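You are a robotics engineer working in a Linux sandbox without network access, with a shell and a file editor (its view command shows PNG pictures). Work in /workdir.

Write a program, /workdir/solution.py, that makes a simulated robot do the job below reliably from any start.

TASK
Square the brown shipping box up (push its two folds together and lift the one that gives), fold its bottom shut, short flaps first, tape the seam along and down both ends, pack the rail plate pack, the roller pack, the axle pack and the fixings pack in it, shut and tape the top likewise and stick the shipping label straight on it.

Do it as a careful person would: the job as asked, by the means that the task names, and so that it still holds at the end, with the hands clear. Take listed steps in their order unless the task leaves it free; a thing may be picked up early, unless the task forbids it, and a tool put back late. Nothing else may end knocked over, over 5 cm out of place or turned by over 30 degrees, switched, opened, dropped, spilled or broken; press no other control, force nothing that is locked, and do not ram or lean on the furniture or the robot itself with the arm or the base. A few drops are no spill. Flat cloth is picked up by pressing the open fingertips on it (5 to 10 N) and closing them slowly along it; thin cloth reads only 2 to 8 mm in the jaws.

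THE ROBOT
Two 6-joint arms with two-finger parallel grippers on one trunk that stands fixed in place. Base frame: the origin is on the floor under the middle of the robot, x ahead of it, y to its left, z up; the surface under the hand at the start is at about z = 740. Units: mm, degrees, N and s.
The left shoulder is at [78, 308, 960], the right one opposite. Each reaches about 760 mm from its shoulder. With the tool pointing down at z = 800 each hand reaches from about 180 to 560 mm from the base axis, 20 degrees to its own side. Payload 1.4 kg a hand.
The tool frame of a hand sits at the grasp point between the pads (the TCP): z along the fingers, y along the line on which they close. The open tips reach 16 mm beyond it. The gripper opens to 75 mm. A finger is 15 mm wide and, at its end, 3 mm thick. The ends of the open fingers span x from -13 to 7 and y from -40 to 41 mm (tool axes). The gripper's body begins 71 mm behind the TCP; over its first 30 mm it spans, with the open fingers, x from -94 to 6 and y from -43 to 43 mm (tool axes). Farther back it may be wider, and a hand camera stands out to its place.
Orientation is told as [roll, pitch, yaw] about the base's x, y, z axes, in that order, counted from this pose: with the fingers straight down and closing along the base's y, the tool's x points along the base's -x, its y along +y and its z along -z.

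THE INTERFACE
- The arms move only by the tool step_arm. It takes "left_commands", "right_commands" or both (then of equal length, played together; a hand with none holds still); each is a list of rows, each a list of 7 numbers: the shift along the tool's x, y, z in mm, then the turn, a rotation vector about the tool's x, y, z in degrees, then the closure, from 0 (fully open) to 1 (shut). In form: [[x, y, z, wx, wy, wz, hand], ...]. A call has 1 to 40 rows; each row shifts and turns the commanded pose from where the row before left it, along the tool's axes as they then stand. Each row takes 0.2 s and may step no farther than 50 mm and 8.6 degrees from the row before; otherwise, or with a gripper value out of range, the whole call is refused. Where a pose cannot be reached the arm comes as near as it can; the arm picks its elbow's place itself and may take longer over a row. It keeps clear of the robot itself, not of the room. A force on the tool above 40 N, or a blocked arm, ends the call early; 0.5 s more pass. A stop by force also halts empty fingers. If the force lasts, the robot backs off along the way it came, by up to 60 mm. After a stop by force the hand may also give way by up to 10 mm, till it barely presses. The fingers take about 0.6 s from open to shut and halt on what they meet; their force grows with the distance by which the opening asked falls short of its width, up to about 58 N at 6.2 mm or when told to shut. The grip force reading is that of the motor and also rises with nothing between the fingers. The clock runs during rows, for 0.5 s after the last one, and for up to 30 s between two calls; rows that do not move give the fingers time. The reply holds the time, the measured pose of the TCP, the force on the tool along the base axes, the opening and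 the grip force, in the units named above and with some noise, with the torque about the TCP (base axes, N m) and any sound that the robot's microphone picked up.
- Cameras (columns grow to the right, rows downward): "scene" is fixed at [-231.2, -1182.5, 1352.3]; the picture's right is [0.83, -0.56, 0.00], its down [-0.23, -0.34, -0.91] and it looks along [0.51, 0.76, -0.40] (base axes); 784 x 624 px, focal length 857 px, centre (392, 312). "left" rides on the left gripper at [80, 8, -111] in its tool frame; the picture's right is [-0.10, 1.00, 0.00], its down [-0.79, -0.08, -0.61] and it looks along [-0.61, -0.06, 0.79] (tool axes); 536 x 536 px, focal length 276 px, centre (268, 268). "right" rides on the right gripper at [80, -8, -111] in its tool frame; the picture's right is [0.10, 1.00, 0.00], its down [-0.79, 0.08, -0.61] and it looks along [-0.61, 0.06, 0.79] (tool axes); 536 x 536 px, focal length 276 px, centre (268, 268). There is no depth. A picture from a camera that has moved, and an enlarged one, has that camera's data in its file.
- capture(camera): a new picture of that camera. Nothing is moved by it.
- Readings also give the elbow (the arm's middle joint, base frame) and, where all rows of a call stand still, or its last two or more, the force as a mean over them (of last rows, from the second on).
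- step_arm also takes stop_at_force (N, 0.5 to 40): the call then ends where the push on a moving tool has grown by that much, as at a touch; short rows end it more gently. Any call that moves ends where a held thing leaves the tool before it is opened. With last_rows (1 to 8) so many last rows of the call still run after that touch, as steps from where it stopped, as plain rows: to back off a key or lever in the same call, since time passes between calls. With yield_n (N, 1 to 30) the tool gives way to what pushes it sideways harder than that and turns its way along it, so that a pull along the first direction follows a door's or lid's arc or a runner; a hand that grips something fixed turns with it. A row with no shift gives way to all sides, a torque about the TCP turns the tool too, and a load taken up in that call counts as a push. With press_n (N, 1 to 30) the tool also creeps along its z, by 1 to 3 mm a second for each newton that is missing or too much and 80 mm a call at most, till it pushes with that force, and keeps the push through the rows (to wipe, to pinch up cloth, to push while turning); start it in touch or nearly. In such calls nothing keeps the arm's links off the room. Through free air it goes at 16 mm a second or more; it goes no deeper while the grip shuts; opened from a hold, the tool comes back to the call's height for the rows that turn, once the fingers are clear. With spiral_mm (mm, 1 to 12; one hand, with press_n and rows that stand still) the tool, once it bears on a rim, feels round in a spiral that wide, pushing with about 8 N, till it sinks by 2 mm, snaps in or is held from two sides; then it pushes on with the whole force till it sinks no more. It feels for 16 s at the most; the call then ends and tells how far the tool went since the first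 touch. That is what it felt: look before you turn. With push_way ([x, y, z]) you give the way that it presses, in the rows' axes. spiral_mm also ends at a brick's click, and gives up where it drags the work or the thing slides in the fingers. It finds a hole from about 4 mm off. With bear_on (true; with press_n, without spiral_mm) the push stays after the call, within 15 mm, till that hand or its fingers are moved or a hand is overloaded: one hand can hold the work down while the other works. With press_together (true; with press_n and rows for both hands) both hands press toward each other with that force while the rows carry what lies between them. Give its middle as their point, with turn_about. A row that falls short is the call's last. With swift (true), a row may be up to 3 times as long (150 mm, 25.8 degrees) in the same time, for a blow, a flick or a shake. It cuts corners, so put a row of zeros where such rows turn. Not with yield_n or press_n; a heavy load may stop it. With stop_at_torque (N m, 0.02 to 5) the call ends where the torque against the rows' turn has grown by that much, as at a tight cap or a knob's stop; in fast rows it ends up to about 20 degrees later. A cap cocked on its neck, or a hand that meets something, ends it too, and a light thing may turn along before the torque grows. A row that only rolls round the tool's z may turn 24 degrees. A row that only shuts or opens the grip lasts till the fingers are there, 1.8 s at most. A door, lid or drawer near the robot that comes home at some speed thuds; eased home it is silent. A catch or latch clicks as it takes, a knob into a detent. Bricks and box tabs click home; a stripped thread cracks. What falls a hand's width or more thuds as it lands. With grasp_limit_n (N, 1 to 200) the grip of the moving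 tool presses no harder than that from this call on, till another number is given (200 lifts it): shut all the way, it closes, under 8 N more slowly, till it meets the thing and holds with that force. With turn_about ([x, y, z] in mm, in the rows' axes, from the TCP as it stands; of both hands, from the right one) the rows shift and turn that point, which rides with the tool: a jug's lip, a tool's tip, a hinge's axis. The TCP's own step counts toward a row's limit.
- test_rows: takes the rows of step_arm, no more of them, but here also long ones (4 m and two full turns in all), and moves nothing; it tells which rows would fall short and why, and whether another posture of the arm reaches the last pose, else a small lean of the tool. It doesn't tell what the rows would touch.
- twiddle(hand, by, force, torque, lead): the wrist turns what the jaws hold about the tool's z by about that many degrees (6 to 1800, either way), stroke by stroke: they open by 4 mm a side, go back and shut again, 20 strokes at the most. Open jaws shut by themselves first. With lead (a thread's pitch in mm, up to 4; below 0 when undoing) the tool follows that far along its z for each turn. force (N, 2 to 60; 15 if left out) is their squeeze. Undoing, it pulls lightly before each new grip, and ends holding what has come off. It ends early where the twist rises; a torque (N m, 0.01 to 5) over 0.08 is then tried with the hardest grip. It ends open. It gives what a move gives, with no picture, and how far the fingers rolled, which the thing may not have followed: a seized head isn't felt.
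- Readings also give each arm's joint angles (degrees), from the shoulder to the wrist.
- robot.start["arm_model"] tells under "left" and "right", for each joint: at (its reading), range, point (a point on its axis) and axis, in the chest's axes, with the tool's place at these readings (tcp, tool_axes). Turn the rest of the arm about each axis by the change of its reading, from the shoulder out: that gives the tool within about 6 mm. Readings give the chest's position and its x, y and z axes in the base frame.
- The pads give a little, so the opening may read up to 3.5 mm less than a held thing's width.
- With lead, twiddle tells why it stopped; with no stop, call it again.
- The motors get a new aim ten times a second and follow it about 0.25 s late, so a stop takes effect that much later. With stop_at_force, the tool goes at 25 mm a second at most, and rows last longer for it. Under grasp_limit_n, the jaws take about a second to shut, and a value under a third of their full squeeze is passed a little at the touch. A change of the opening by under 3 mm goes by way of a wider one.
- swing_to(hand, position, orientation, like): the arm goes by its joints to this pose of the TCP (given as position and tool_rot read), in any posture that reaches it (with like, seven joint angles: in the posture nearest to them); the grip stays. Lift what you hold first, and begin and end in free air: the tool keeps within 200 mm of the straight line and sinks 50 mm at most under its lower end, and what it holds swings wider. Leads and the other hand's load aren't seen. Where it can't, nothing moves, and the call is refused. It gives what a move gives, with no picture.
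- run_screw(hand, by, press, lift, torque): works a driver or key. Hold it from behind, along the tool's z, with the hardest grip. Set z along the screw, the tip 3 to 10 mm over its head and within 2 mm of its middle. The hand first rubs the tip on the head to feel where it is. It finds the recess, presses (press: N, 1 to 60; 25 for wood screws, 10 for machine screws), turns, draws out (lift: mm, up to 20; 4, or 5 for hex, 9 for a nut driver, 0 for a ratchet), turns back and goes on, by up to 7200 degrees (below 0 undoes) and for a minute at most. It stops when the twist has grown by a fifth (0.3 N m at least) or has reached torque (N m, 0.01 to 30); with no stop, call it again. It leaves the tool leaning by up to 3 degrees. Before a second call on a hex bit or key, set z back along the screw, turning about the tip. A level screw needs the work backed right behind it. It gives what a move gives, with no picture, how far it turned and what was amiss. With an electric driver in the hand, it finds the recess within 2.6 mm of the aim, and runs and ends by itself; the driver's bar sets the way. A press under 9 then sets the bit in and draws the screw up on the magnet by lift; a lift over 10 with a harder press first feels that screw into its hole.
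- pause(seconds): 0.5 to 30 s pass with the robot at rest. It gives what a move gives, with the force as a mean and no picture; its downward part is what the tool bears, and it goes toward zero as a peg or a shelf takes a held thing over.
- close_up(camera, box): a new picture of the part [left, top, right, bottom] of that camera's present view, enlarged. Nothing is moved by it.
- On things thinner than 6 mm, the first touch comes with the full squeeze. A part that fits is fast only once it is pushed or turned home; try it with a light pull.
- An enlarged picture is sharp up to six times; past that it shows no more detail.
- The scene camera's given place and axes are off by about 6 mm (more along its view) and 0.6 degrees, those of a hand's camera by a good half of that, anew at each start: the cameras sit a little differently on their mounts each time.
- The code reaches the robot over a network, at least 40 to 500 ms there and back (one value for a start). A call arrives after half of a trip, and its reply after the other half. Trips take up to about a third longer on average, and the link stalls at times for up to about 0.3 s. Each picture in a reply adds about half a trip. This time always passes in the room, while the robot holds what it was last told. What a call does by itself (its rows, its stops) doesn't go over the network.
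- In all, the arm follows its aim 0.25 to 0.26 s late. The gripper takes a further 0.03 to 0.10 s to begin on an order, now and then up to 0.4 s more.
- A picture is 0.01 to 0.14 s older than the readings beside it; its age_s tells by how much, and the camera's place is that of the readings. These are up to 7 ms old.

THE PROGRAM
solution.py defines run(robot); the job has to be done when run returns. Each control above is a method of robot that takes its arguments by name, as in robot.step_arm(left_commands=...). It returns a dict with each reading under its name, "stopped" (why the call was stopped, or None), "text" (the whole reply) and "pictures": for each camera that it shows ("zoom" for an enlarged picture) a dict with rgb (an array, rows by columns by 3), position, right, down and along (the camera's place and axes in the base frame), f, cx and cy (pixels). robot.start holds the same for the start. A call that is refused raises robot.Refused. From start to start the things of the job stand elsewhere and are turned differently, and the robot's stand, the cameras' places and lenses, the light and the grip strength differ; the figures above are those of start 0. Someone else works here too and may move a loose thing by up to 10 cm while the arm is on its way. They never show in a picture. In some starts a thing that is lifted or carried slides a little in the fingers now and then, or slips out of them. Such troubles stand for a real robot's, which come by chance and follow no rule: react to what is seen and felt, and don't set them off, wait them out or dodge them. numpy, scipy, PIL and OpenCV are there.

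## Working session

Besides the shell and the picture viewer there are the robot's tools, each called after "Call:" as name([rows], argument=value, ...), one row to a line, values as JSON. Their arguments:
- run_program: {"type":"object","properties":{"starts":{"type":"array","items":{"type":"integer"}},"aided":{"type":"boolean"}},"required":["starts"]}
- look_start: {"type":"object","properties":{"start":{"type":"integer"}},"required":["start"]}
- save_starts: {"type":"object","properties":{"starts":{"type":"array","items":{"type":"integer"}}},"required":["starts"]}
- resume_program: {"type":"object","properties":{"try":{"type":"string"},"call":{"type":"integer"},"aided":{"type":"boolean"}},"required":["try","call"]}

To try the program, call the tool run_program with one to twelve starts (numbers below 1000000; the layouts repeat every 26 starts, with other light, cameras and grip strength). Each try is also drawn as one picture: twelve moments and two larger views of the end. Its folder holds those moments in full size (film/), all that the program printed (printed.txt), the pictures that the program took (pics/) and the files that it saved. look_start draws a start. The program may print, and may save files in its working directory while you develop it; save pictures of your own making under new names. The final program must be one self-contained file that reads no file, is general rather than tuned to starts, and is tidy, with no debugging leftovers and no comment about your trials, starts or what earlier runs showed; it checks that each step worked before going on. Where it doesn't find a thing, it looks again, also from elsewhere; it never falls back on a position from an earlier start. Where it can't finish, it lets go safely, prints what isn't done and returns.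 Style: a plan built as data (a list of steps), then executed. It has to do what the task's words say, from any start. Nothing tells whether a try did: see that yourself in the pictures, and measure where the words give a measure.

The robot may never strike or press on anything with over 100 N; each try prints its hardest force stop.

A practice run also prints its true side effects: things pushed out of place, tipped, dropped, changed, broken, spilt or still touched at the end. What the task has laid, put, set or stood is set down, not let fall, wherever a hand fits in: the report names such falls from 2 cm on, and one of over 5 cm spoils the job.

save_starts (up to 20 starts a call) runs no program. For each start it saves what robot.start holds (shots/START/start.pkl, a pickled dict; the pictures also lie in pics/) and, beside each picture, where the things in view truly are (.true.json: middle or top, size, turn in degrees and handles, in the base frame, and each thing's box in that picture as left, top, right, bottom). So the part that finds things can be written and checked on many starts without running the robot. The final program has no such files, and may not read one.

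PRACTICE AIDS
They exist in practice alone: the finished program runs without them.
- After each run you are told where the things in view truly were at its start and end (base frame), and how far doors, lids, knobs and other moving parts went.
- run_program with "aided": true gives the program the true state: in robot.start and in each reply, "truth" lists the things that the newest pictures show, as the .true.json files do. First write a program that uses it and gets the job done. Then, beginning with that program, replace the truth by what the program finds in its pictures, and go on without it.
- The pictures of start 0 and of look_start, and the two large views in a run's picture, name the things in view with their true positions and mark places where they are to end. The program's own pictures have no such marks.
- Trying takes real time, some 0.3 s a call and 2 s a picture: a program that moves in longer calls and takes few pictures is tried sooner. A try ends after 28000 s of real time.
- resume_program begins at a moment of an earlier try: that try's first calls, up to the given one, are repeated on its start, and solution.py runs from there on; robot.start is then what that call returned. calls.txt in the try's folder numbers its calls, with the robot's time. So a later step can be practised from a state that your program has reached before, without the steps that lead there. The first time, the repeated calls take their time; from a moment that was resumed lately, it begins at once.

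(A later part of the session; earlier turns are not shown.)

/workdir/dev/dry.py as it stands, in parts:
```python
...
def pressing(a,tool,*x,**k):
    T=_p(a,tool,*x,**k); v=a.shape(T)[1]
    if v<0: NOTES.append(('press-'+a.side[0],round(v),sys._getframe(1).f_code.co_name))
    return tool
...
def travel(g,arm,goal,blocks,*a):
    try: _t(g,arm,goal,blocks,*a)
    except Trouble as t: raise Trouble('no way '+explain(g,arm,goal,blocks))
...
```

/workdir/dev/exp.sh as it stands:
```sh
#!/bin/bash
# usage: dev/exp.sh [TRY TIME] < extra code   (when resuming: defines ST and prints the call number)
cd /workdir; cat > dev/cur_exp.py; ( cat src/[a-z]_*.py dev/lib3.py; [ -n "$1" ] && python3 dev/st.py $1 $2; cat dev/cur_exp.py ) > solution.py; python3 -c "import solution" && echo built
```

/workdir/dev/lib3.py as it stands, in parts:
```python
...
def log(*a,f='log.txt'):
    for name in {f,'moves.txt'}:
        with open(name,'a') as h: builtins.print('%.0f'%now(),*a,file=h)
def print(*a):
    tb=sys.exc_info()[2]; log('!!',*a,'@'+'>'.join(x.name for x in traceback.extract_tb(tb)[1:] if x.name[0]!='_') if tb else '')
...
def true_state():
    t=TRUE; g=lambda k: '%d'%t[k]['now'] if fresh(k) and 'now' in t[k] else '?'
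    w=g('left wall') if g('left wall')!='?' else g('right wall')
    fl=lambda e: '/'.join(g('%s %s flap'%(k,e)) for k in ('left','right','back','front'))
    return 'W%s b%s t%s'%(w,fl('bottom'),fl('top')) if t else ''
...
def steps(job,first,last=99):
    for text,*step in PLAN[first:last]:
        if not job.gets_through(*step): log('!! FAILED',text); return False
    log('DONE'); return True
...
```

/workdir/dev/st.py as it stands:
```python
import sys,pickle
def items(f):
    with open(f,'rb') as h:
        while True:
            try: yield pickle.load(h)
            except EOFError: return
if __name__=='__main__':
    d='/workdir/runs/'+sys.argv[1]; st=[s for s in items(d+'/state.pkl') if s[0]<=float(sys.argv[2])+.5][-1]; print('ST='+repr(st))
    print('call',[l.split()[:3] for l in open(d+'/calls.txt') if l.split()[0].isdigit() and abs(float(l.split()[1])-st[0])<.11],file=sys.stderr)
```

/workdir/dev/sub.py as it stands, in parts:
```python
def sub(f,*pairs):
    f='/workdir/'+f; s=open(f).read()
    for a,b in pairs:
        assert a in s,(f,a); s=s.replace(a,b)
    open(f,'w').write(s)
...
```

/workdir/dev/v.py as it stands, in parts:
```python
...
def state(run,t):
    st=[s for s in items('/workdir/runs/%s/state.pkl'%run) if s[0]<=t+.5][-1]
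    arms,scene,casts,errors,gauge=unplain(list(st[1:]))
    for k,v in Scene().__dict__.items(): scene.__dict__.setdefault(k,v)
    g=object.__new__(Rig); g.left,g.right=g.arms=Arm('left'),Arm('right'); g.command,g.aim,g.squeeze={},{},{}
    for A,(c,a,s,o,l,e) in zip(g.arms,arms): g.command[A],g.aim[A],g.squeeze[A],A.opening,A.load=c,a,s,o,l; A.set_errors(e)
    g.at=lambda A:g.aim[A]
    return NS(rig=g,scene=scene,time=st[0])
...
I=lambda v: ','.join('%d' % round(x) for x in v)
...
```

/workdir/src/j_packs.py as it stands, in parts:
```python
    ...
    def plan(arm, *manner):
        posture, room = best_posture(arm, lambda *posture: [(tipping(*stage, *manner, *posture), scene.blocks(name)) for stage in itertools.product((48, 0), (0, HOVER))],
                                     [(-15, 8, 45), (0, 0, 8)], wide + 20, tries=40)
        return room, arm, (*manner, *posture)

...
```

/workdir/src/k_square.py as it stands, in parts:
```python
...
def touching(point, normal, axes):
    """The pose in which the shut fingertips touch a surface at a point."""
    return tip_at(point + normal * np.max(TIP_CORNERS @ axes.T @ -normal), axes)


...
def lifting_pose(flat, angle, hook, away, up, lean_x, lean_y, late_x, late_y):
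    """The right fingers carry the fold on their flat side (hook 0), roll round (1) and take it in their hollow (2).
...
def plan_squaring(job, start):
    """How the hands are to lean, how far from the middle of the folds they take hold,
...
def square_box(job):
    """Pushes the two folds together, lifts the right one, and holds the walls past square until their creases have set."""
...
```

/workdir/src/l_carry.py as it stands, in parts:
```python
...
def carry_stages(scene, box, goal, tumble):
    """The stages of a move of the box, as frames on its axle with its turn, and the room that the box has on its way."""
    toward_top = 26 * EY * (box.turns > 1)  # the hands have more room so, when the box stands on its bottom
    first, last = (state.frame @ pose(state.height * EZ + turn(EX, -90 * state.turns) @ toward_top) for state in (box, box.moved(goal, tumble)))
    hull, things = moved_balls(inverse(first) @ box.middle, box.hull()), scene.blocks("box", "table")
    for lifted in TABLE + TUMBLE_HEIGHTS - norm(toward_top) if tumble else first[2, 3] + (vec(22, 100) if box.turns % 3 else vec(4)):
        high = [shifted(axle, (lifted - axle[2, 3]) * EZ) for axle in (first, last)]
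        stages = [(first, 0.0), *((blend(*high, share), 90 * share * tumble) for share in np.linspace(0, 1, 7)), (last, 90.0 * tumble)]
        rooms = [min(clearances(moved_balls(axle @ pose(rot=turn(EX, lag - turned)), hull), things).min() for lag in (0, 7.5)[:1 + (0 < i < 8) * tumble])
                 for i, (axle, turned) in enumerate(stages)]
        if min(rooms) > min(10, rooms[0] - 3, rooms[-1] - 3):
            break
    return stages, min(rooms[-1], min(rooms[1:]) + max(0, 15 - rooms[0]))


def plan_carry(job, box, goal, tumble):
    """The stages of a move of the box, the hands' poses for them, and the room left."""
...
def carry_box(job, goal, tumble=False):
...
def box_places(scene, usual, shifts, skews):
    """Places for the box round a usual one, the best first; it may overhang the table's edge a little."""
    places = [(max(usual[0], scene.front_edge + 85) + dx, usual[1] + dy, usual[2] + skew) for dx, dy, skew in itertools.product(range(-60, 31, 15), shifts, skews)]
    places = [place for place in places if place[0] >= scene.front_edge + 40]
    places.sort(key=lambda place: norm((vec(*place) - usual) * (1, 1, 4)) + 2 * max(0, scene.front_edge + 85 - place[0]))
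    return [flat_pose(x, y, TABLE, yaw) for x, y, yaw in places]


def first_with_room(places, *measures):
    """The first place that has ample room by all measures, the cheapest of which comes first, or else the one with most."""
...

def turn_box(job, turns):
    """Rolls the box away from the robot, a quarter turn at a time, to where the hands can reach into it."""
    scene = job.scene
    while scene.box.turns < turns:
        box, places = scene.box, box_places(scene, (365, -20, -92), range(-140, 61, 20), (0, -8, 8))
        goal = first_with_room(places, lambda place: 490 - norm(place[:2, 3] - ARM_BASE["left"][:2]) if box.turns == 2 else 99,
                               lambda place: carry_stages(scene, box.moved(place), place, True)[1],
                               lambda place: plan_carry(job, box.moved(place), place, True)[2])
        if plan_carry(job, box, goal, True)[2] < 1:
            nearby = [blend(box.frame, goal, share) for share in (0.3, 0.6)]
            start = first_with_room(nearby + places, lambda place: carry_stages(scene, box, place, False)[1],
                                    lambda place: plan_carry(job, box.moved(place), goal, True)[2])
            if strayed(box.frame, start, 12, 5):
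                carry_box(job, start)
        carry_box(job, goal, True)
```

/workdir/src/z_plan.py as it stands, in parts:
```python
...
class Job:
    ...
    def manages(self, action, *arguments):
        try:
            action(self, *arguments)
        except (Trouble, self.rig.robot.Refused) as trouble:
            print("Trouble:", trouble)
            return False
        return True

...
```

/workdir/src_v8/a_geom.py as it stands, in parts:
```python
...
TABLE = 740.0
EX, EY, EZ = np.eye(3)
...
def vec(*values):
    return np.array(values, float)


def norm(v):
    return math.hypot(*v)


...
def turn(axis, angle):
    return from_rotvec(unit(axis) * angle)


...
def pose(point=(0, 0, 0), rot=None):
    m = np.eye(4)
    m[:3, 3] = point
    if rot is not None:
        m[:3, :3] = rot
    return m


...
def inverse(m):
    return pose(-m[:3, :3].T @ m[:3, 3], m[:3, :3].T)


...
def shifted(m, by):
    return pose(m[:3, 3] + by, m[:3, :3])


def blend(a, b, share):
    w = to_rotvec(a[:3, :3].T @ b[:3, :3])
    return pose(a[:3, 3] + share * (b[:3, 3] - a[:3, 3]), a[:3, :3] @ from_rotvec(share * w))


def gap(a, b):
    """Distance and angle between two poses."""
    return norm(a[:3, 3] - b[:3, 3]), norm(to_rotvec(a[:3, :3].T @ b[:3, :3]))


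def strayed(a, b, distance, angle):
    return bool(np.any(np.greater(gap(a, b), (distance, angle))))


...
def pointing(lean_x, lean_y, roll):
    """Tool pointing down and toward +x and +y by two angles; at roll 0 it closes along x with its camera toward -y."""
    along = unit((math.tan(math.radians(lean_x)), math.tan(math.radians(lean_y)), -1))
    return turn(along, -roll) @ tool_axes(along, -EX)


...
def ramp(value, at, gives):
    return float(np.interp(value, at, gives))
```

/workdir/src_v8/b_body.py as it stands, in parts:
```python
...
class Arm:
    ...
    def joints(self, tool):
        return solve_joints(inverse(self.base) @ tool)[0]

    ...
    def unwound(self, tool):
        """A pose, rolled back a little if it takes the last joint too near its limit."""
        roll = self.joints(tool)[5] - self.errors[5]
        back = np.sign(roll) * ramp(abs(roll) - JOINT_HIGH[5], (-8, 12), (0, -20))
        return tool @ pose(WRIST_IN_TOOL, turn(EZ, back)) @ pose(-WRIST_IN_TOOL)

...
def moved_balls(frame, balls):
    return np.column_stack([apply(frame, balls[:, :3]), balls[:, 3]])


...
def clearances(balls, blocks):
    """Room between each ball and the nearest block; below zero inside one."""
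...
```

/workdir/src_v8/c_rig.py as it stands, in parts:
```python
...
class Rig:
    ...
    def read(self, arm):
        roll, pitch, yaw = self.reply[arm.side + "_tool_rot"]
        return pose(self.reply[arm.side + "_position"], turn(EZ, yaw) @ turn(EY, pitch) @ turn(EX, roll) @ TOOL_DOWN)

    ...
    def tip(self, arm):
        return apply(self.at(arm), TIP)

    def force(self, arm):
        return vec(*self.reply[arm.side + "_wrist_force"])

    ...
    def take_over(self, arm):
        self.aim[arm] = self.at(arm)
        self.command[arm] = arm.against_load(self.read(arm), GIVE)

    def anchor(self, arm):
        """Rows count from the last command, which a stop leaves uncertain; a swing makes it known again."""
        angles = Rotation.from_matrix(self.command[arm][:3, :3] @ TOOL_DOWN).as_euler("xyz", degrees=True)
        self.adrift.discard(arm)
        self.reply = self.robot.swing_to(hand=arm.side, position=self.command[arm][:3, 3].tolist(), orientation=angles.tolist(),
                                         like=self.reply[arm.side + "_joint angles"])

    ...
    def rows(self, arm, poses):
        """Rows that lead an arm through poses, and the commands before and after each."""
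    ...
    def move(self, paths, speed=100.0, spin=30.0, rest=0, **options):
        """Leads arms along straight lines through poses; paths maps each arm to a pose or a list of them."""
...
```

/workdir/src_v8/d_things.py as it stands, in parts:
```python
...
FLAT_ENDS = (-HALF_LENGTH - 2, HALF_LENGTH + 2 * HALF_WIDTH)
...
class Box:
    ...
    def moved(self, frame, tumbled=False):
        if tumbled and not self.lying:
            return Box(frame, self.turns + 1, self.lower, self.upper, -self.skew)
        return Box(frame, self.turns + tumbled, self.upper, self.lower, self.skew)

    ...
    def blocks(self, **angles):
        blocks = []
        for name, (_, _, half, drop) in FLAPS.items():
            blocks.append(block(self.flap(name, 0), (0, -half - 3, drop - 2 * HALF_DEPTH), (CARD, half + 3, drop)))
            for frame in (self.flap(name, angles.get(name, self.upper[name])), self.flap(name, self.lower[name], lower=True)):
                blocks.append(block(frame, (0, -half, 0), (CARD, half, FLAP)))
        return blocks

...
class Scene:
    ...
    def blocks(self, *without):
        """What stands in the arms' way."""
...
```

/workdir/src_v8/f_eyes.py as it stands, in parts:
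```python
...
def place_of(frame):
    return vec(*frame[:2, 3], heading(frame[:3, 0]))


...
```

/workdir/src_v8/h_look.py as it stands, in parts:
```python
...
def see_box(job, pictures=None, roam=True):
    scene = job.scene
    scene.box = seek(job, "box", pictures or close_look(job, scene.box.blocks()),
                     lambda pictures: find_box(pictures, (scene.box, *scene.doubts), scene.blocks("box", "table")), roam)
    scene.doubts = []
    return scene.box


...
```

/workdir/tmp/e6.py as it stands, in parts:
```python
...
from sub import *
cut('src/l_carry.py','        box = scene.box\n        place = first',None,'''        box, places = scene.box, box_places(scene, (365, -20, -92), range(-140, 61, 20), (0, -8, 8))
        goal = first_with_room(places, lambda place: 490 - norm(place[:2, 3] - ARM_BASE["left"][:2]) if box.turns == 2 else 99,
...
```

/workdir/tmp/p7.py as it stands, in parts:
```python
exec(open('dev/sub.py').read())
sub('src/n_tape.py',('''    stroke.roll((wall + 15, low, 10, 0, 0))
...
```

View /workdir/tmp/m1.png

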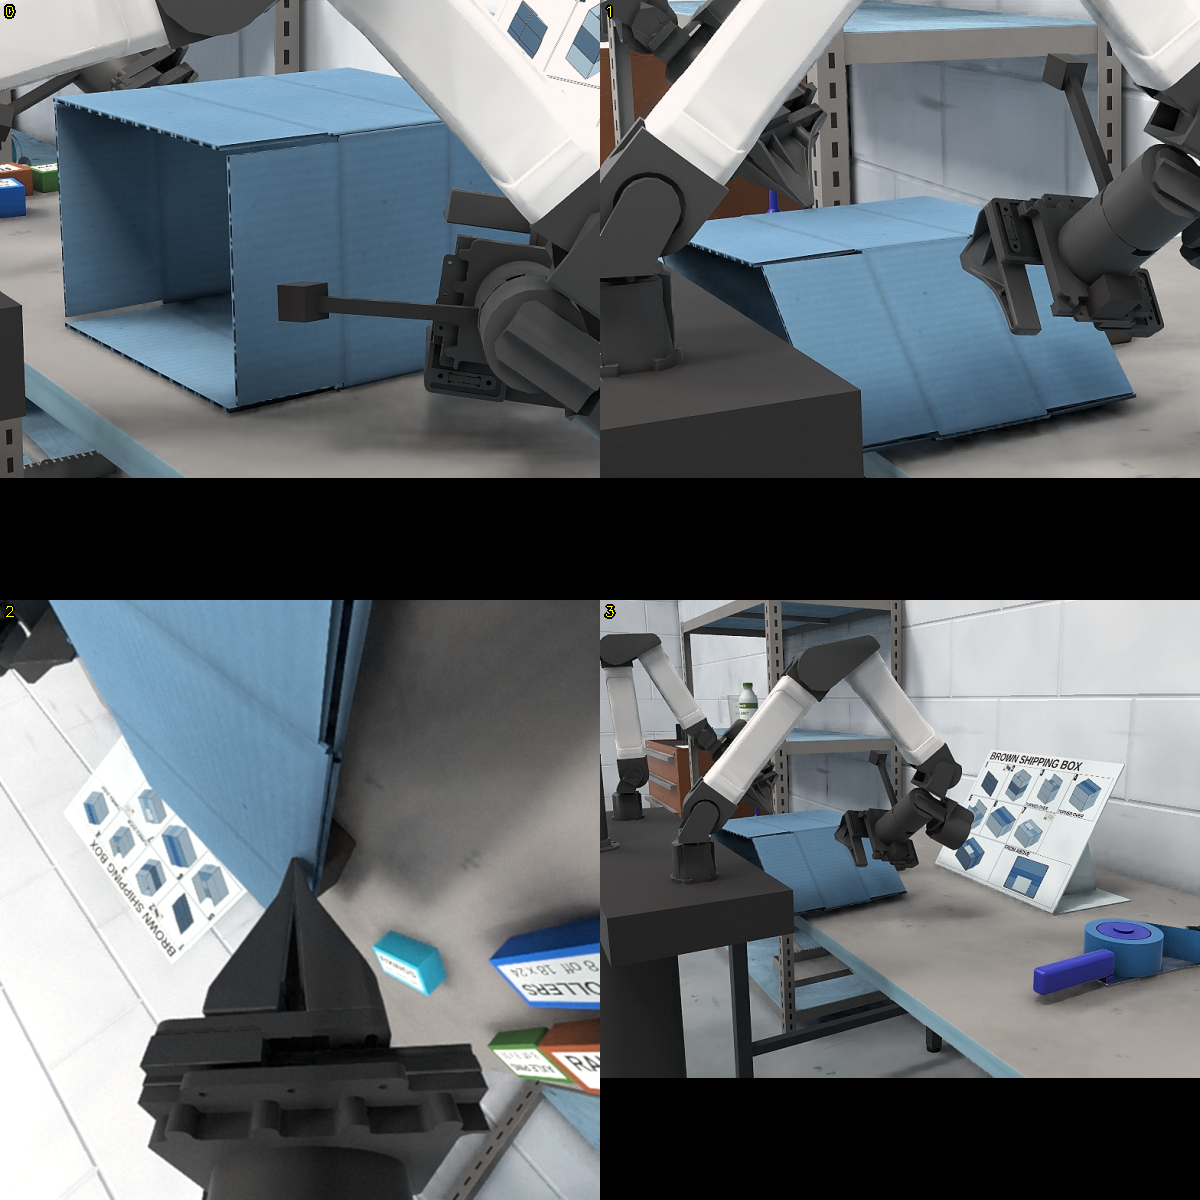

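```bash
cd /workdir && for r in 061 063 066 067; do for d in runs/${r}_start*; do awk -v n=$(basename $d) '/== turn_box 1/{f=1} /== fold_short/{f=0} f&&/carry_box L/{c++; if(c%4==2 && c<12) print n, $0}' $d/moves.txt | cut -c1-150; done; done
```

```text
061_start43 1083 carry_box L -160,-31,189 F-7,0,-1 R 76,-99,189 F8,1,-1 | W86 b0/0/0/0 t0/0/?/? r86 439,-59,927,-87
061_start44 264 carry_box L -286,1,215 F-6,-1,1 R -38,0,210 F6,1,0 | W85 b0/0/0/0 t0/0/?/? r88 344,-22,948,-89
061_start45 256 carry_box L -275,-90,189 F-6,2,0 R -27,-99,184 F8,2,0 | W84 b0/0/0/0 t0/0/?/? r88 391,-20,924,-87
061_start47 338 carry_box L -190,29,191 F-5,2,-1 R 27,-90,184 F3,-4,-1 | W84 r88 387,-23,925,-86
061_start50 233 carry_box L -251,63,191 F-6,2,0 R -20,-26,186 F3,-4,-1 | W86 b0/0/0/0 t0/0/?/? r88 359,-20,930,-88
061_start51 251 carry_box L -318,-28,188 F-4,-1,-1 R -71,-34,185 F4,-1,0 | W86 b0/0/0/0 t0/0/?/? r88 360,-21,924,-88
061_start64 258 carry_box L -377,-65,242 F-5,2,-1 R -130,-100,234 F7,1,-1 | W84 r88 328,-19,972,-86
061_start67 226 carry_box L -160,-92,186 F-6,2,-1 R 86,-69,185 F6,-1,-2 | b0/0/0/0 t0/0/?/? r92 446,-20,923,-91
063_start54 254 carry_box L -226,-3,190 F-6,1,0 R 10,-76,185 F5,-5,-1 | W86 r88 361,-19,934,-88
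063_start55 238 carry_box L -292,56,115 F-4,2,-4 R -68,-42,110 F6,-3,2 | W110 314,-81,838,-90
063_start55 257 carry_box L -198,18,215 F-5,-2,-2 R 51,14,209 F4,-1,-1 | W87 b0/0/0/0 t1/0/?/? r88 330,-20,952,-89
063_start56 227 carry_box L -197,52,192 F-5,-1,0 R 50,38,185 F6,-1,0 | W85 r88 359,-23,928,-88
063_start57 261 carry_box L -307,-53,214 F-5,0,-1 R -61,-64,210 F5,0,0 | W85 b0/0/0/0 t0/0/?/? r88 359,-21,949,-87
063_start58 275 carry_box L -314,-100,201 F0,3,-1 R -96,-93,207 F1,3,2 | W92 t0/0/0/? 445,-85,829,-99
063_start58 321 carry_box L -316,-71,189 F-5,3,-1 R -71,-47,181 F6,-2,0 | W82 b1/0/0/0 t0/0/?/? r88 390,-22,922,-86
063_start69 221 carry_box L -202,-27,187 F-6,1,0 R 42,-58,186 F5,-3,-1 | W85 b0/0/0/0 t0/0/?/? r88 442,-20,926,-88
063_start70 348 carry_box L -267,5,217 F-3,-4,-1 R -21,3,209 F5,-1,-1 | W85 b0/0/0/0 t0/0/?/? r88 344,-21,950,-87
063_start72 319 carry_box L -397,-108,190 F-5,3,-1 R -150,-116,184 F5,-2,-1 | W81 r88 393,-21,921,-84
063_start73 243 carry_box L -209,34,112 F-4,4,1 R 1,-96,112 F5,-2,0 | W101 394,-20,838,-94
063_start73 262 carry_box L -123,-8,189 F-6,0,0 R 124,6,185 F4,-1,-1 | W89 b0/0/0/0 t0/0/?/? r90 392,-22,924,-89
063_start75 337 carry_box L -353,-6,199 F0,2,-2 R -130,-29,194 F2,0,0 | W114 301,-24,874,-91
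063_start75 356 carry_box L -162,25,192 F-6,-2,-2 R 85,29,184 F6,3,-1 | W88 r80 340,-19,937,-89
063_start90 302 carry_box L -226,-58,111 F-5,3,-2 R 19,-103,106 F6,-1,-1 | W96 357,-159,836,-93
063_start93 243 carry_box L -154,-91,186 F-7,4,-1 R 91,-67,186 F7,0,-2 | W88 b0/0/0/0 t0/0/?/? r94 446,-18,924,-90
066_start60 305 carry_box L -342,-15,199 F0,-1,0 R -126,-56,197 F2,2,0 | W60 b0/0/?/? t0/1/0/1 r270 324,-16,876,-124
066_start61 357 carry_box L -306,-125,192 F-4,-1,-1 R -64,-69,183 F5,1,-1 | W85 b0/0/0/0 t1/0/?/? r88 356,-21,926,-88
066_start62 270 carry_box L -205,-111,189 F-6,1,-1 R 39,-75,185 F6,3,-1 | W86 b0/0/0/0 t0/0/?/? r90 356,-22,924,-87
066_start63 278 carry_box L -269,-73,183 F-7,2,0 R -22,-65,185 F6,-3,0 | W85 b0/0/0/0 t0/0/?/? r88 441,-20,922,-88
066_start65 205 carry_box L -168,-125,190 F-4,-2,-1 R 72,-65,185 F5,-1,0 | W88 b0/0/0/0 t0/0/?/? r92 385,-22,922,-90
066_start66 233 carry_box L -254,-94,191 F-5,-1,0 R -8,-99,184 F5,-1,0 | W83 b0/0/0/0 t0/0/?/? r88 391,-20,926,-86
066_start68 233 carry_box L -293,63,191 F-5,0,0 R -56,-8,184 F4,-5,-1 | W85 b0/0/0/0 t0/0/?/? r88 389,-21,927,-88
066_start74 278 carry_box L -312,-74,190 F-6,2,-1 R -64,-84,183 F6,0,-1 | W84 b0/0/0/0 t0/0/?/? r88 358,-21,924,-87
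067_start59 315 carry_box L -270,-33,183 F-7,0,-1 R -23,-62,186 F6,-2,-1 | W87 b0/0/0/0 t0/0/?/? r86 363,-20,926,-89
067_start60 637 carry_box L -372,-43,90 F-5,0,0 R -123,-57,90 F9,-1,0 | 318,-20,829,-83
067_start60 658 carry_box L -120,55,183 F-7,1,-1 R 126,22,187 F8,0,-2 | W87 b0/0/0/0 t0/0/?/? r88 359,-19,924,-89
067_start63 257 carry_box L -267,-73,178 F-9,1,-2 R -22,-63,187 F8,1,0 | W87 b0/0/0/0 t0/0/?/? r86 446,-20,920,-89
067_start64 441 carry_box L -308,-99,257 F-1,1,1 R -88,-89,255 F4,-2,3 | W107 b?/0/0/0 t?/6/-1/0 r356 331,-90,877,-100
067_start64 487 carry_box L -183,29,191 F-5,-1,-1 R 66,10,184 F8,1,-1 | W85 t2/1/?/? r78 350,-21,930,-88
067_start71 478 carry_box L -272,-94,182 F-7,0,-1 R -25,-101,185 F8,-1,-1 | W86 r86 397,-22,918,-87
067_start90 435 carry_box L -304,-103,258 F0,1,0 R -89,-96,247 F0,0,1 | W75 b0/1/0/? t0/0/0/? 339,-75,826,-66
067_start90 524 carry_box L -107,87,195 F-7,-2,-1 R 105,-30,186 F5,-4,-1 | W75 r78 384,-27,932,-88
067_start93 246 carry_box L -155,-92,179 F-8,1,-1 R 89,-66,187 F7,-2,0 | W90 r94 448,-18,922,-92
```

```bash
cd /workdir && cat > tmp/t2.py <<'EOF'
exec(open('dev/v.py').read())
import re
for d in sorted(glob.glob('runs/06[1367]_start*')):
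    run=os.path.basename(d); f=False; rows=[]
    for l in open(d+'/moves.txt'):
        if '== turn_box 1' in l: f=True
        if '== fold_short' in l: break
        if f and 'carry_box L' in l: rows.append(l)
    if len(rows)<2: continue
    t0,t1=[float(r.split()[0]) for r in rows[:2]]
    a,b=state(run,t0),state(run,t1); L,R=a.rig.arms
    F=a.scene.box.frame
    u=int(re.search(r'L (-?\d+),(-?\d+),(-?\d+)',rows[1])[1]); z=int(re.search(r'L (-?\d+),(-?\d+),(-?\d+)',rows[1])[3]); ok=re.search(r' r(8\d|9\d|7\d) ',rows[1]) is not None
    if z<150: continue
    print(run[:3],run[9:],'ok ' if ok else 'BAD','du',-u-124,'z',z,I(place_of(F)),'L',I(L.joints(a.rig.aim[L])-L.errors[:6]),'R',I(R.joints(a.rig.aim[R])-R.errors[:6]),'e',I(R.errors[3:6]),'cone %d'%math.degrees(math.acos(-a.rig.aim[R][:3,2]@F[:3,0])),'l %d'%math.degrees(math.acos(a.rig.aim[L][:3,2]@F[:3,0])))
EOF
python3 tmp/t2.py | sort -k5 -n
```

```text
063 93 ok  du 30 z 186 524,-62,-97 L -13,59,67,33,-53,-36 R -6,60,119,-72,61,92 e -4,2,-3 cone 27 l 35
067 93 ok  du 31 z 179 523,-64,-97 L -13,60,67,32,-53,-39 R -6,59,119,-70,61,92 e -4,2,-3 cone 26 l 35
061 43 ok  du 36 z 189 521,-84,-74 L -19,37,110,-15,-39,-51 R -8,66,92,-38,77,70 e -3,0,4 cone 35 l 33
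061 67 ok  du 36 z 186 524,-68,-97 L -13,58,69,31,-52,-40 R -7,59,119,-68,61,92 e -4,2,-3 cone 27 l 36
066 65 ok  du 44 z 190 468,-94,-105 L -18,58,68,34,-56,-18 R -13,51,140,-74,62,90 e -1,1,-1 cone 24 l 32
061 47 ok  du 66 z 191 458,-81,-62 L -23,27,134,-32,-29,-78 R -7,64,76,40,76,23 e 1,-2,1 cone 37 l 31
063 56 ok  du 73 z 192 320,-99,-88 L -26,19,139,-22,-43,-50 R -25,33,153,-24,72,46 e 2,1,-2 cone 35 l 34
063 69 ok  du 78 z 187 497,-97,-83 L -18,43,100,-2,-48,-48 R -11,58,114,-53,71,74 e -3,0,4 cone 35 l 33
066 62 ok  du 81 z 189 439,-120,-100 L -22,46,91,14,-49,-30 R -20,44,142,-52,71,74 e -1,-2,0 cone 29 l 33
063 54 ok  du 102 z 190 430,-114,-73 L -26,28,128,-27,-37,-65 R -14,55,103,6,77,42 e -7,1,2 cone 37 l 32
061 50 ok  du 127 z 191 391,-156,-70 L -38,23,135,-35,-19,-71 R -21,55,93,55,68,12 e -2,0,-2 cone 38 l 32
066 66 ok  du 130 z 191 490,-153,-90 L -24,52,81,9,-49,-44 R -20,51,109,-6,73,52 e 2,3,-1 cone 29 l 32
063 70 ok  du 143 z 217 342,-168,-90 L -34,30,122,-17,-38,-47 R -38,34,139,15,70,20 e 3,0,-1 cone 38 l 32
067 63 ok  du 143 z 178 507,-170,-93 L -26,60,68,15,-49,-41 R -20,57,118,-57,71,77 e -2,2,1 cone 32 l 31
066 63 ok  du 145 z 183 509,-171,-93 L -26,59,68,16,-49,-40 R -21,57,117,-57,71,77 e -2,2,1 cone 34 l 31
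067 59 ok  du 146 z 183 423,-163,-85 L -32,33,117,-22,-38,-54 R -24,49,117,0,78,47 e -8,-2,-3 cone 36 l 32
067 71 ok  du 148 z 182 498,-169,-89 L -26,52,83,2,-46,-47 R -22,50,115,-24,74,60 e 0,0,1 cone 35 l 31
061 45 ok  du 151 z 189 494,-171,-88 L -27,49,86,3,-42,-51 R -22,50,115,-25,74,60 e 0,0,1 cone 36 l 34
061 44 ok  du 162 z 215 343,-186,-91 L -36,32,119,-16,-37,-48 R -42,36,136,23,69,13 e 3,0,-1 cone 38 l 32
066 68 ok  du 169 z 191 411,-199,-74 L -40,30,122,-35,-22,-65 R -27,61,84,61,73,-1 e -1,0,-2 cone 38 l 30
067 90 BAD du 180 z 258 461,-230,-85 L -38,41,102,-21,-25,-62 R -31,62,89,34,86,12 e -2,-1,-2 cone 35 l 36
066 61 ok  du 182 z 192 407,-227,-105 L -35,56,72,17,-47,-35 R -41,38,139,-13,73,42 e 0,2,1 cone 34 l 33
063 57 ok  du 183 z 214 427,-205,-88 L -34,41,102,-12,-39,-45 R -32,49,111,21,77,25 e -2,-1,-2 cone 36 l 32
067 64 BAD du 184 z 257 453,-235,-86 L -41,40,107,-28,-19,-68 R -32,66,80,56,84,-4 e -2,-1,-3 cone 33 l 37
066 74 ok  du 188 z 190 443,-210,-89 L -33,46,93,-5,-39,-48 R -31,47,114,13,73,32 e 1,0,1 cone 37 l 33
063 58 BAD du 190 z 201 488,-231,-91 L -33,56,73,6,-41,-50 R -31,53,102,10,76,44 e 0,-1,-4 cone 35 l 33
061 51 ok  du 194 z 188 394,-217,-89 L -36,40,105,-14,-40,-48 R -38,44,117,31,72,19 e 1,-1,-3 cone 38 l 32
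066 60 BAD du 218 z 199 412,-244,-82 L -39,42,105,-20,-33,-79 R -30,43,98,51,46,38 e -5,-1,3 cone 51 l 30
063 75 BAD du 229 z 199 373,-255,-80 L -46,36,111,-22,-21,-63 R -37,42,103,55,47,30 e 0,-1,-2 cone 48 l 32
061 64 ok  du 253 z 242 447,-262,-83 L -42,42,102,-26,-22,-57 R -35,67,74,63,77,1 e -2,-1,-3 cone 38 l 32
063 72 ok  du 273 z 190 516,-293,-89 L -39,62,64,-1,-30,-70 R -35,66,76,31,80,23 e -1,0,1 cone 38 l 33
```

```bash
cd /workdir && cat > tmp/t2.py <<'EOF'
exec(open('dev/v.py').read())
import re
for d in sorted(glob.glob('runs/06[01367]_start*')):
    run=os.path.basename(d); f=False; rows=[]
    for l in open(d+'/moves.txt'):
        if '== turn_box 1' in l: f=True
        if '== fold_short' in l: break
        if f and 'carry_box L' in l: rows.append(l)
    if len(rows)<2: continue
    t0,t1=[float(r.split()[0]) for r in rows[:2]]
    a,b=state(run,t0),state(run,t1); L,R=a.rig.arms
    box=a.scene.box; F=box.frame; goal=a.scene.box_home
    if goal is None: continue
    u,v,z=map(int,re.search(r'L (-?\d+),(-?\d+),(-?\d+)',rows[1]).groups()); ok=re.search(r' r(8\d|9\d|7\d) ',rows[1]) is not None
    if z<150: continue
    tum=gap(inverse(F)@a.rig.aim[R],inverse(goal)@b.rig.aim[R])[1]>45
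    h=min((190,215,240),key=lambda k:abs(k-z+3))
    first,last=[shifted(x,h*EZ) for x in (F,goal)]
    hull=moved_balls(inverse(F@pose(box.height*EZ))@box.middle,box.hull()); things=a.scene.blocks('box','table')
    out=[]
    for lag in (0,8,16):
        r=[clearances(moved_balls(blend(first,last,s)@pose(rot=turn(EX,lag-90*s*tum)),hull),things).min() for s in np.linspace(0,1,31)]
        out.append('%d@%.1f'%(min(r),np.argmin(r)/30))
    print(run[:3],run[9:],'ok ' if ok else 'BAD','du',-u-124,'h',h,'tum',int(tum),I(place_of(F)),I(place_of(goal)),'feeder',I(place_of(a.scene.feeder)),*out)
EOF
python3 tmp/t2.py | sort -k5 -n | tail -24
```

```text
Traceback (most recent call last):
  File "/workdir/tmp/t2.py", line 16, in <module>
    tum=gap(inverse(F)@a.rig.aim[R],inverse(goal)@b.rig.aim[R])[1]>45
                                                  ~~~~~~~~~^^^
KeyError: <__main__.Arm object at 0x7f49a5753750>
```

```bash
cd /workdir && sed -i 's/b.rig.aim\[R\]/b.rig.aim[b.rig.right]/' tmp/t2.py && python3 tmp/t2.py | sort -k5 -n | tail -26
```

```text
061 47 ok  du 66 h 190 tum 1 458,-81,-62 397,-20,-92 feeder 695,97,-10 92@0.0 89@0.0 89@0.1
063 56 ok  du 73 h 190 tum 1 320,-99,-88 365,-20,-92 feeder 487,201,-1 12@0.1 17@0.2 22@0.3
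063 69 ok  du 78 h 190 tum 1 497,-97,-83 449,-20,-92 feeder 725,46,7 47@1.0 49@1.0 50@1.0
066 62 ok  du 81 h 190 tum 1 439,-120,-100 365,-20,-92 feeder 574,114,0 12@0.8 17@0.9 21@0.4
063 54 ok  du 102 h 190 tum 1 430,-114,-73 365,-20,-92 feeder 655,168,20 80@0.2 77@0.3 75@0.4
061 50 ok  du 127 h 190 tum 1 391,-156,-70 365,-20,-92 feeder 625,63,6 47@0.2 47@0.2 47@0.3
066 66 ok  du 130 h 190 tum 1 490,-153,-90 397,-20,-92 feeder 665,75,0 39@0.1 37@0.1 34@0.3
063 70 ok  du 143 h 215 tum 1 342,-168,-90 350,-20,-92 feeder 519,70,0 14@0.9 16@1.0 26@0.4
067 63 ok  du 143 h 190 tum 1 507,-170,-93 449,-20,-92 feeder 726,5,27 43@0.0 42@0.1 41@0.2
066 63 ok  du 145 h 190 tum 1 509,-171,-93 449,-20,-92 feeder 726,5,27 43@0.0 42@0.1 41@0.2
067 59 ok  du 146 h 190 tum 1 423,-163,-85 365,-20,-92 feeder 573,98,0 16@0.8 19@0.9 22@1.0
067 71 ok  du 148 h 190 tum 1 498,-169,-89 401,-20,-92 feeder 669,71,0 46@0.1 42@0.2 39@0.2
061 45 ok  du 151 h 190 tum 1 494,-171,-88 397,-20,-92 feeder 667,71,0 50@0.1 46@0.1 43@0.2
061 44 ok  du 162 h 215 tum 1 343,-186,-91 350,-20,-92 feeder 522,69,1 15@0.9 17@1.0 28@1.0
066 68 ok  du 169 h 190 tum 1 411,-199,-74 393,-20,-92 feeder 662,-27,-34 66@0.7 65@0.8 64@1.0
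067 90 BAD du 180 h 240 tum 1 461,-230,-85 350,-40,-84 feeder 507,27,-2 13@0.5 11@0.5 14@0.6
066 61 ok  du 182 h 190 tum 1 407,-227,-105 365,-20,-92 feeder 613,-21,32 37@0.7 39@0.2 33@0.3
063 57 ok  du 183 h 215 tum 1 427,-205,-88 365,-20,-92 feeder 554,92,-3 22@0.9 26@1.0 33@1.0
067 64 BAD du 184 h 240 tum 1 453,-235,-86 350,-40,-84 feeder 506,26,-2 13@0.4 12@0.5 14@0.6
066 74 ok  du 188 h 190 tum 1 443,-210,-89 365,-20,-92 feeder 617,19,0 38@0.2 31@0.2 23@0.3
063 58 BAD du 190 h 190 tum 1 488,-231,-91 397,-20,-92 feeder 667,16,0 51@0.3 45@0.3 37@0.3
061 51 ok  du 194 h 190 tum 1 394,-217,-89 365,-20,-92 feeder 567,20,0 15@0.8 17@0.9 16@0.3
066 60 BAD du 218 h 190 tum 0 412,-244,-82 350,-20,-92 feeder 560,6,-8 25@0.4 42@0.4 54@0.4
063 75 BAD du 229 h 190 tum 0 373,-255,-80 320,-20,-84 feeder 522,-1,3 12@1.0 21@1.0 27@1.0
061 64 ok  du 253 h 240 tum 1 447,-262,-83 335,-20,-92 feeder 505,26,-2 21@0.4 13@0.5 15@0.6
063 72 ok  du 273 h 190 tum 1 516,-293,-89 401,-20,-92 feeder 690,-58,-1 35@0.1 26@0.2 22@0.2
```

```bash
cd /workdir && cat dev/sub.py && python3 - <<'EOF'
exec(open('dev/sub.py').read())
sub('l_carry','''        rooms = [min(clearances(moved_balls(axle @ pose(rot=turn(EX, lag - turned)), hull), things).min() for lag in (0, 7.5)[:1 + (0 < i < 8) * tumble])
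                 for i, (axle, turned) in enumerate(stages)]''','''        rooms = [min(clearances(moved_balls(axle @ pose(rot=turn(EX, lag - turned)), hull), things).min() for lag in {0, most_lag * tumble})
                 for (axle, turned), most_lag in zip(stages, (0, *[7.5] * 7, 3.5))]''')
sub('l_carry','''        box, places = scene.box, box_places(scene, (365, -20, -92), range(-140, 61, 20), (0, -8, 8))
''','''        if scene.box.turns == 0 and scene.box.skew > 15:
            square_box(job)
        box, places = scene.box, box_places(scene, (365, -20, -92), range(-140, 61, 20), (0, -8, 8))
''')
sub('l_carry','''        if plan_carry(job, box, goal, True)[2] < 1:
            nearby = [blend(box.frame, goal, share) for share in (0.3, 0.6)]
            start = first_with_room(nearby + places, lambda place: carry_stages(scene, box, place, False)[1],
                                    lambda place: plan_carry(job, box.moved(place), goal, True)[2])
            if strayed(box.frame, start, 12, 5):
                carry_box(job, start)
        carry_box(job, goal, True)
''','''        start = tumble_start(job, goal, places)
        if strayed(box.frame, start, 12, 5):
            carry_box(job, start)
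        carry_box(job, goal, True)
''')
sub('l_carry','''def turn_box(job, turns):''','''def tumble_start(job, goal, places):
    """Where the box is slid first, so that there is room to roll it and it need not be held in the air for a long way."""
    box = job.scene.box
    nearby = [blend(box.frame, goal, share) for share in (0.7, 0.55, 0.42, 0.3)]

    def sliding_room(place):
        return carry_stages(job.scene, box, place, False)[1]

    def rolling_room(place):
        return plan_carry(job, box.moved(place), goal, True)[2]

    if rolling_room(box.frame) < 1:
        return first_with_room(nearby + places, sliding_room, rolling_room)
    if gap(box.frame, goal)[0] < 175:
        return box.frame
    return next((place for place in nearby if sliding_room(place) > 12 and rolling_room(place) > 1), box.frame)


def turn_box(job, turns):''')
EOF
cat > tmp/e4.py <<'EOF'
def trial(job, order):
    rig, scene = job.rig, job.scene; left, right = rig.arms
    flat = scene.box.base
    if not hasattr(job,'sq'): job.sq = max(plan_squaring(job, 0), key=lambda plan: plan[0])
    room, bl, ll, aside, shove = job.sq
    def backing(away=0, up=0, lx=30): return flat @ aside @ touching(vec(FLAT_ENDS[0]-5-away, 0, up), EZ, pointing(lx, *bl))
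    def lifting(angle, push=0, down=0, away=0, up=0, rx=0):
        tool, contact = lifting_pose(flat @ aside, angle, 0, away-ramp(push,(10,20),(0,20)), up, ll[0]+rx,*ll[1:])
        return right.pressing(right.unwound(tool), -push*flat[:3,0]-down*EZ, contact)
    def sq(*stages, rest=1, lx=30, rx=0):
        rig.move({left:[left.pressing(backing(lx=lx), 0.8*p*flat[:3,0]-ramp(p,(3,12),(3,8))*EZ) for a,p,d in stages], right:[lifting(*s,rx=rx) for s in stages]}, speed=80, spin=40 if (lx,rx)==(30,0) else 12, rest=rest)
    rig.travel(left, backing(15, 40), scene.blocks(), 0); rig.travel(right, lifting(0, away=14, up=45), scene.blocks(), 0)
    flat = see_box(job, roam=False).base; out=[]
    def note(tag): out.append('%s:%s/%d,%d z%.1f'%(tag,true_state().split()[0],norm(rig.force(right)),-rig.force(left)@flat[:3,0],rig.tip(left)[2]-TABLE)); return true_state().split()[0] not in ('W2','W3','W1')
    rig.move({left:[backing(12,4),backing(0,2)], right:[lifting(0,away=14),lifting(0,away=6,up=-1)]}, speed=60)
    sq((0,0,1),(0,12,1.5),(8,16,0),(12,19,0),rest=6)
    opened=note('base')
    for k in order:
        if opened: break
        if k=='L':
            for lx in (18,44):
                sq((12,19,0),lx=lx,rest=3); opened=note('l%d'%lx)
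                if opened: break
            sq((12,19,0),lx=30.1)
        if k=='R':
            for rx in (7,-10):
                sq((12,19,0),rx=rx,rest=3); opened=note('r%d'%rx)
                if opened: break
            sq((12,19,0),rx=0.1)
        if k=='P':
            way=rig.command[right][:3,:3].T@-flat[:3,0]
            try: rig.move({right:rig.aim[right]},rest=18,press_n=21,push_way=way.tolist(),bear_on=True)
            except Trouble as t: out.append(str(t)[:90])
            opened=note('P'); out.append('lead%d'%gap(rig.command[right],rig.read(right))[0]); log('!! ptext',rig.reply['text'].splitlines()[0][:200])
            rig.move({right:rig.aim[right]},rest=2); note('after')
            break
    log('!! trial',*out)
    if 'after' in out[-1]:
        rig.take_over(right); rig.move({left:backing()}); rig.anchor(right)
    sq((8,8,0),(0,6,0),(0,0,0))
    rig.move({left:[backing(8,4),backing(15,40)],right:[lifting(0,away=14),lifting(0,away=14,up=45)]})
    see_box(job, roam=False)
def run(robot):
    job=Job(robot)
    steps(job,0,2)
    for order in ('LRP','P','RLP','LRP'):
        if not job.manages(lambda job:trial(job,order)): job.manages(let_go); job.manages(look_again)
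EOF
dev/exp.sh < tmp/e4.py
```

```text
def sub(f,*pairs):
    f='/workdir/'+f; s=open(f).read()
    for a,b in pairs:
        assert a in s,(f,a); s=s.replace(a,b)
    open(f,'w').write(s)
def cut(f,a,b,new):
    """replace from marker a up to (not including) marker b (None = end)"""
    f='/workdir/'+f; s=open(f).read(); i=s.index(a); j=len(s) if b is None else s.index(b,i+1)
    open(f,'w').write(s[:i]+new+s[j:])
builtTraceback (most recent call last):
  File "<stdin>", line 2, in <module>
  File "<string>", line 2, in sub
FileNotFoundError: [Errno 2] No such file or directory: '/workdir/l_carry'
```

```bash
cd /workdir && python3 - <<'EOF'
exec(open('dev/sub.py').read())
sub('src/l_carry.py',('''        rooms = [min(clearances(moved_balls(axle @ pose(rot=turn(EX, lag - turned)), hull), things).min() for lag in (0, 7.5)[:1 + (0 < i < 8) * tumble])
                 for i, (axle, turned) in enumerate(stages)]''','''        rooms = [min(clearances(moved_balls(axle @ pose(rot=turn(EX, lag - turned)), hull), things).min() for lag in {0, most_lag * tumble})
                 for (axle, turned), most_lag in zip(stages, (0, *[7.5] * 7, 3.5))]'''),
('''        box, places = scene.box, box_places(scene, (365, -20, -92), range(-140, 61, 20), (0, -8, 8))
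''','''        if scene.box.turns == 0 and scene.box.skew > 15:
            square_box(job)
        box, places = scene.box, box_places(scene, (365, -20, -92), range(-140, 61, 20), (0, -8, 8))
'''),
('''        if plan_carry(job, box, goal, True)[2] < 1:
            nearby = [blend(box.frame, goal, share) for share in (0.3, 0.6)]
            start = first_with_room(nearby + places, lambda place: carry_stages(scene, box, place, False)[1],
                                    lambda place: plan_carry(job, box.moved(place), goal, True)[2])
            if strayed(box.frame, start, 12, 5):
                carry_box(job, start)
        carry_box(job, goal, True)
''','''        start = tumble_start(job, goal, places)
        if strayed(box.frame, start, 12, 5):
            carry_box(job, start)
        carry_box(job, goal, True)
'''),
('''def turn_box(job, turns):''','''def tumble_start(job, goal, places):
    """Where the box is slid first, so that there is room to roll it and it need not be held in the air for a long way."""
    box = job.scene.box
    nearby = [blend(box.frame, goal, share) for share in (0.7, 0.55, 0.42, 0.3)]

    def sliding_room(place):
        return carry_stages(job.scene, box, place, False)[1]

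    def rolling_room(place):
        return plan_carry(job, box.moved(place), goal, True)[2]

    if rolling_room(box.frame) < 1:
        return first_with_room(nearby + places, sliding_room, rolling_room)
    if gap(box.frame, goal)[0] < 175:
        return box.frame
    return next((place for place in nearby if sliding_room(place) > 12 and rolling_room(place) > 1), box.frame)


def turn_box(job, turns):'''))
EOF
dev/exp.sh < tmp/e4.py
```

```text
built
```

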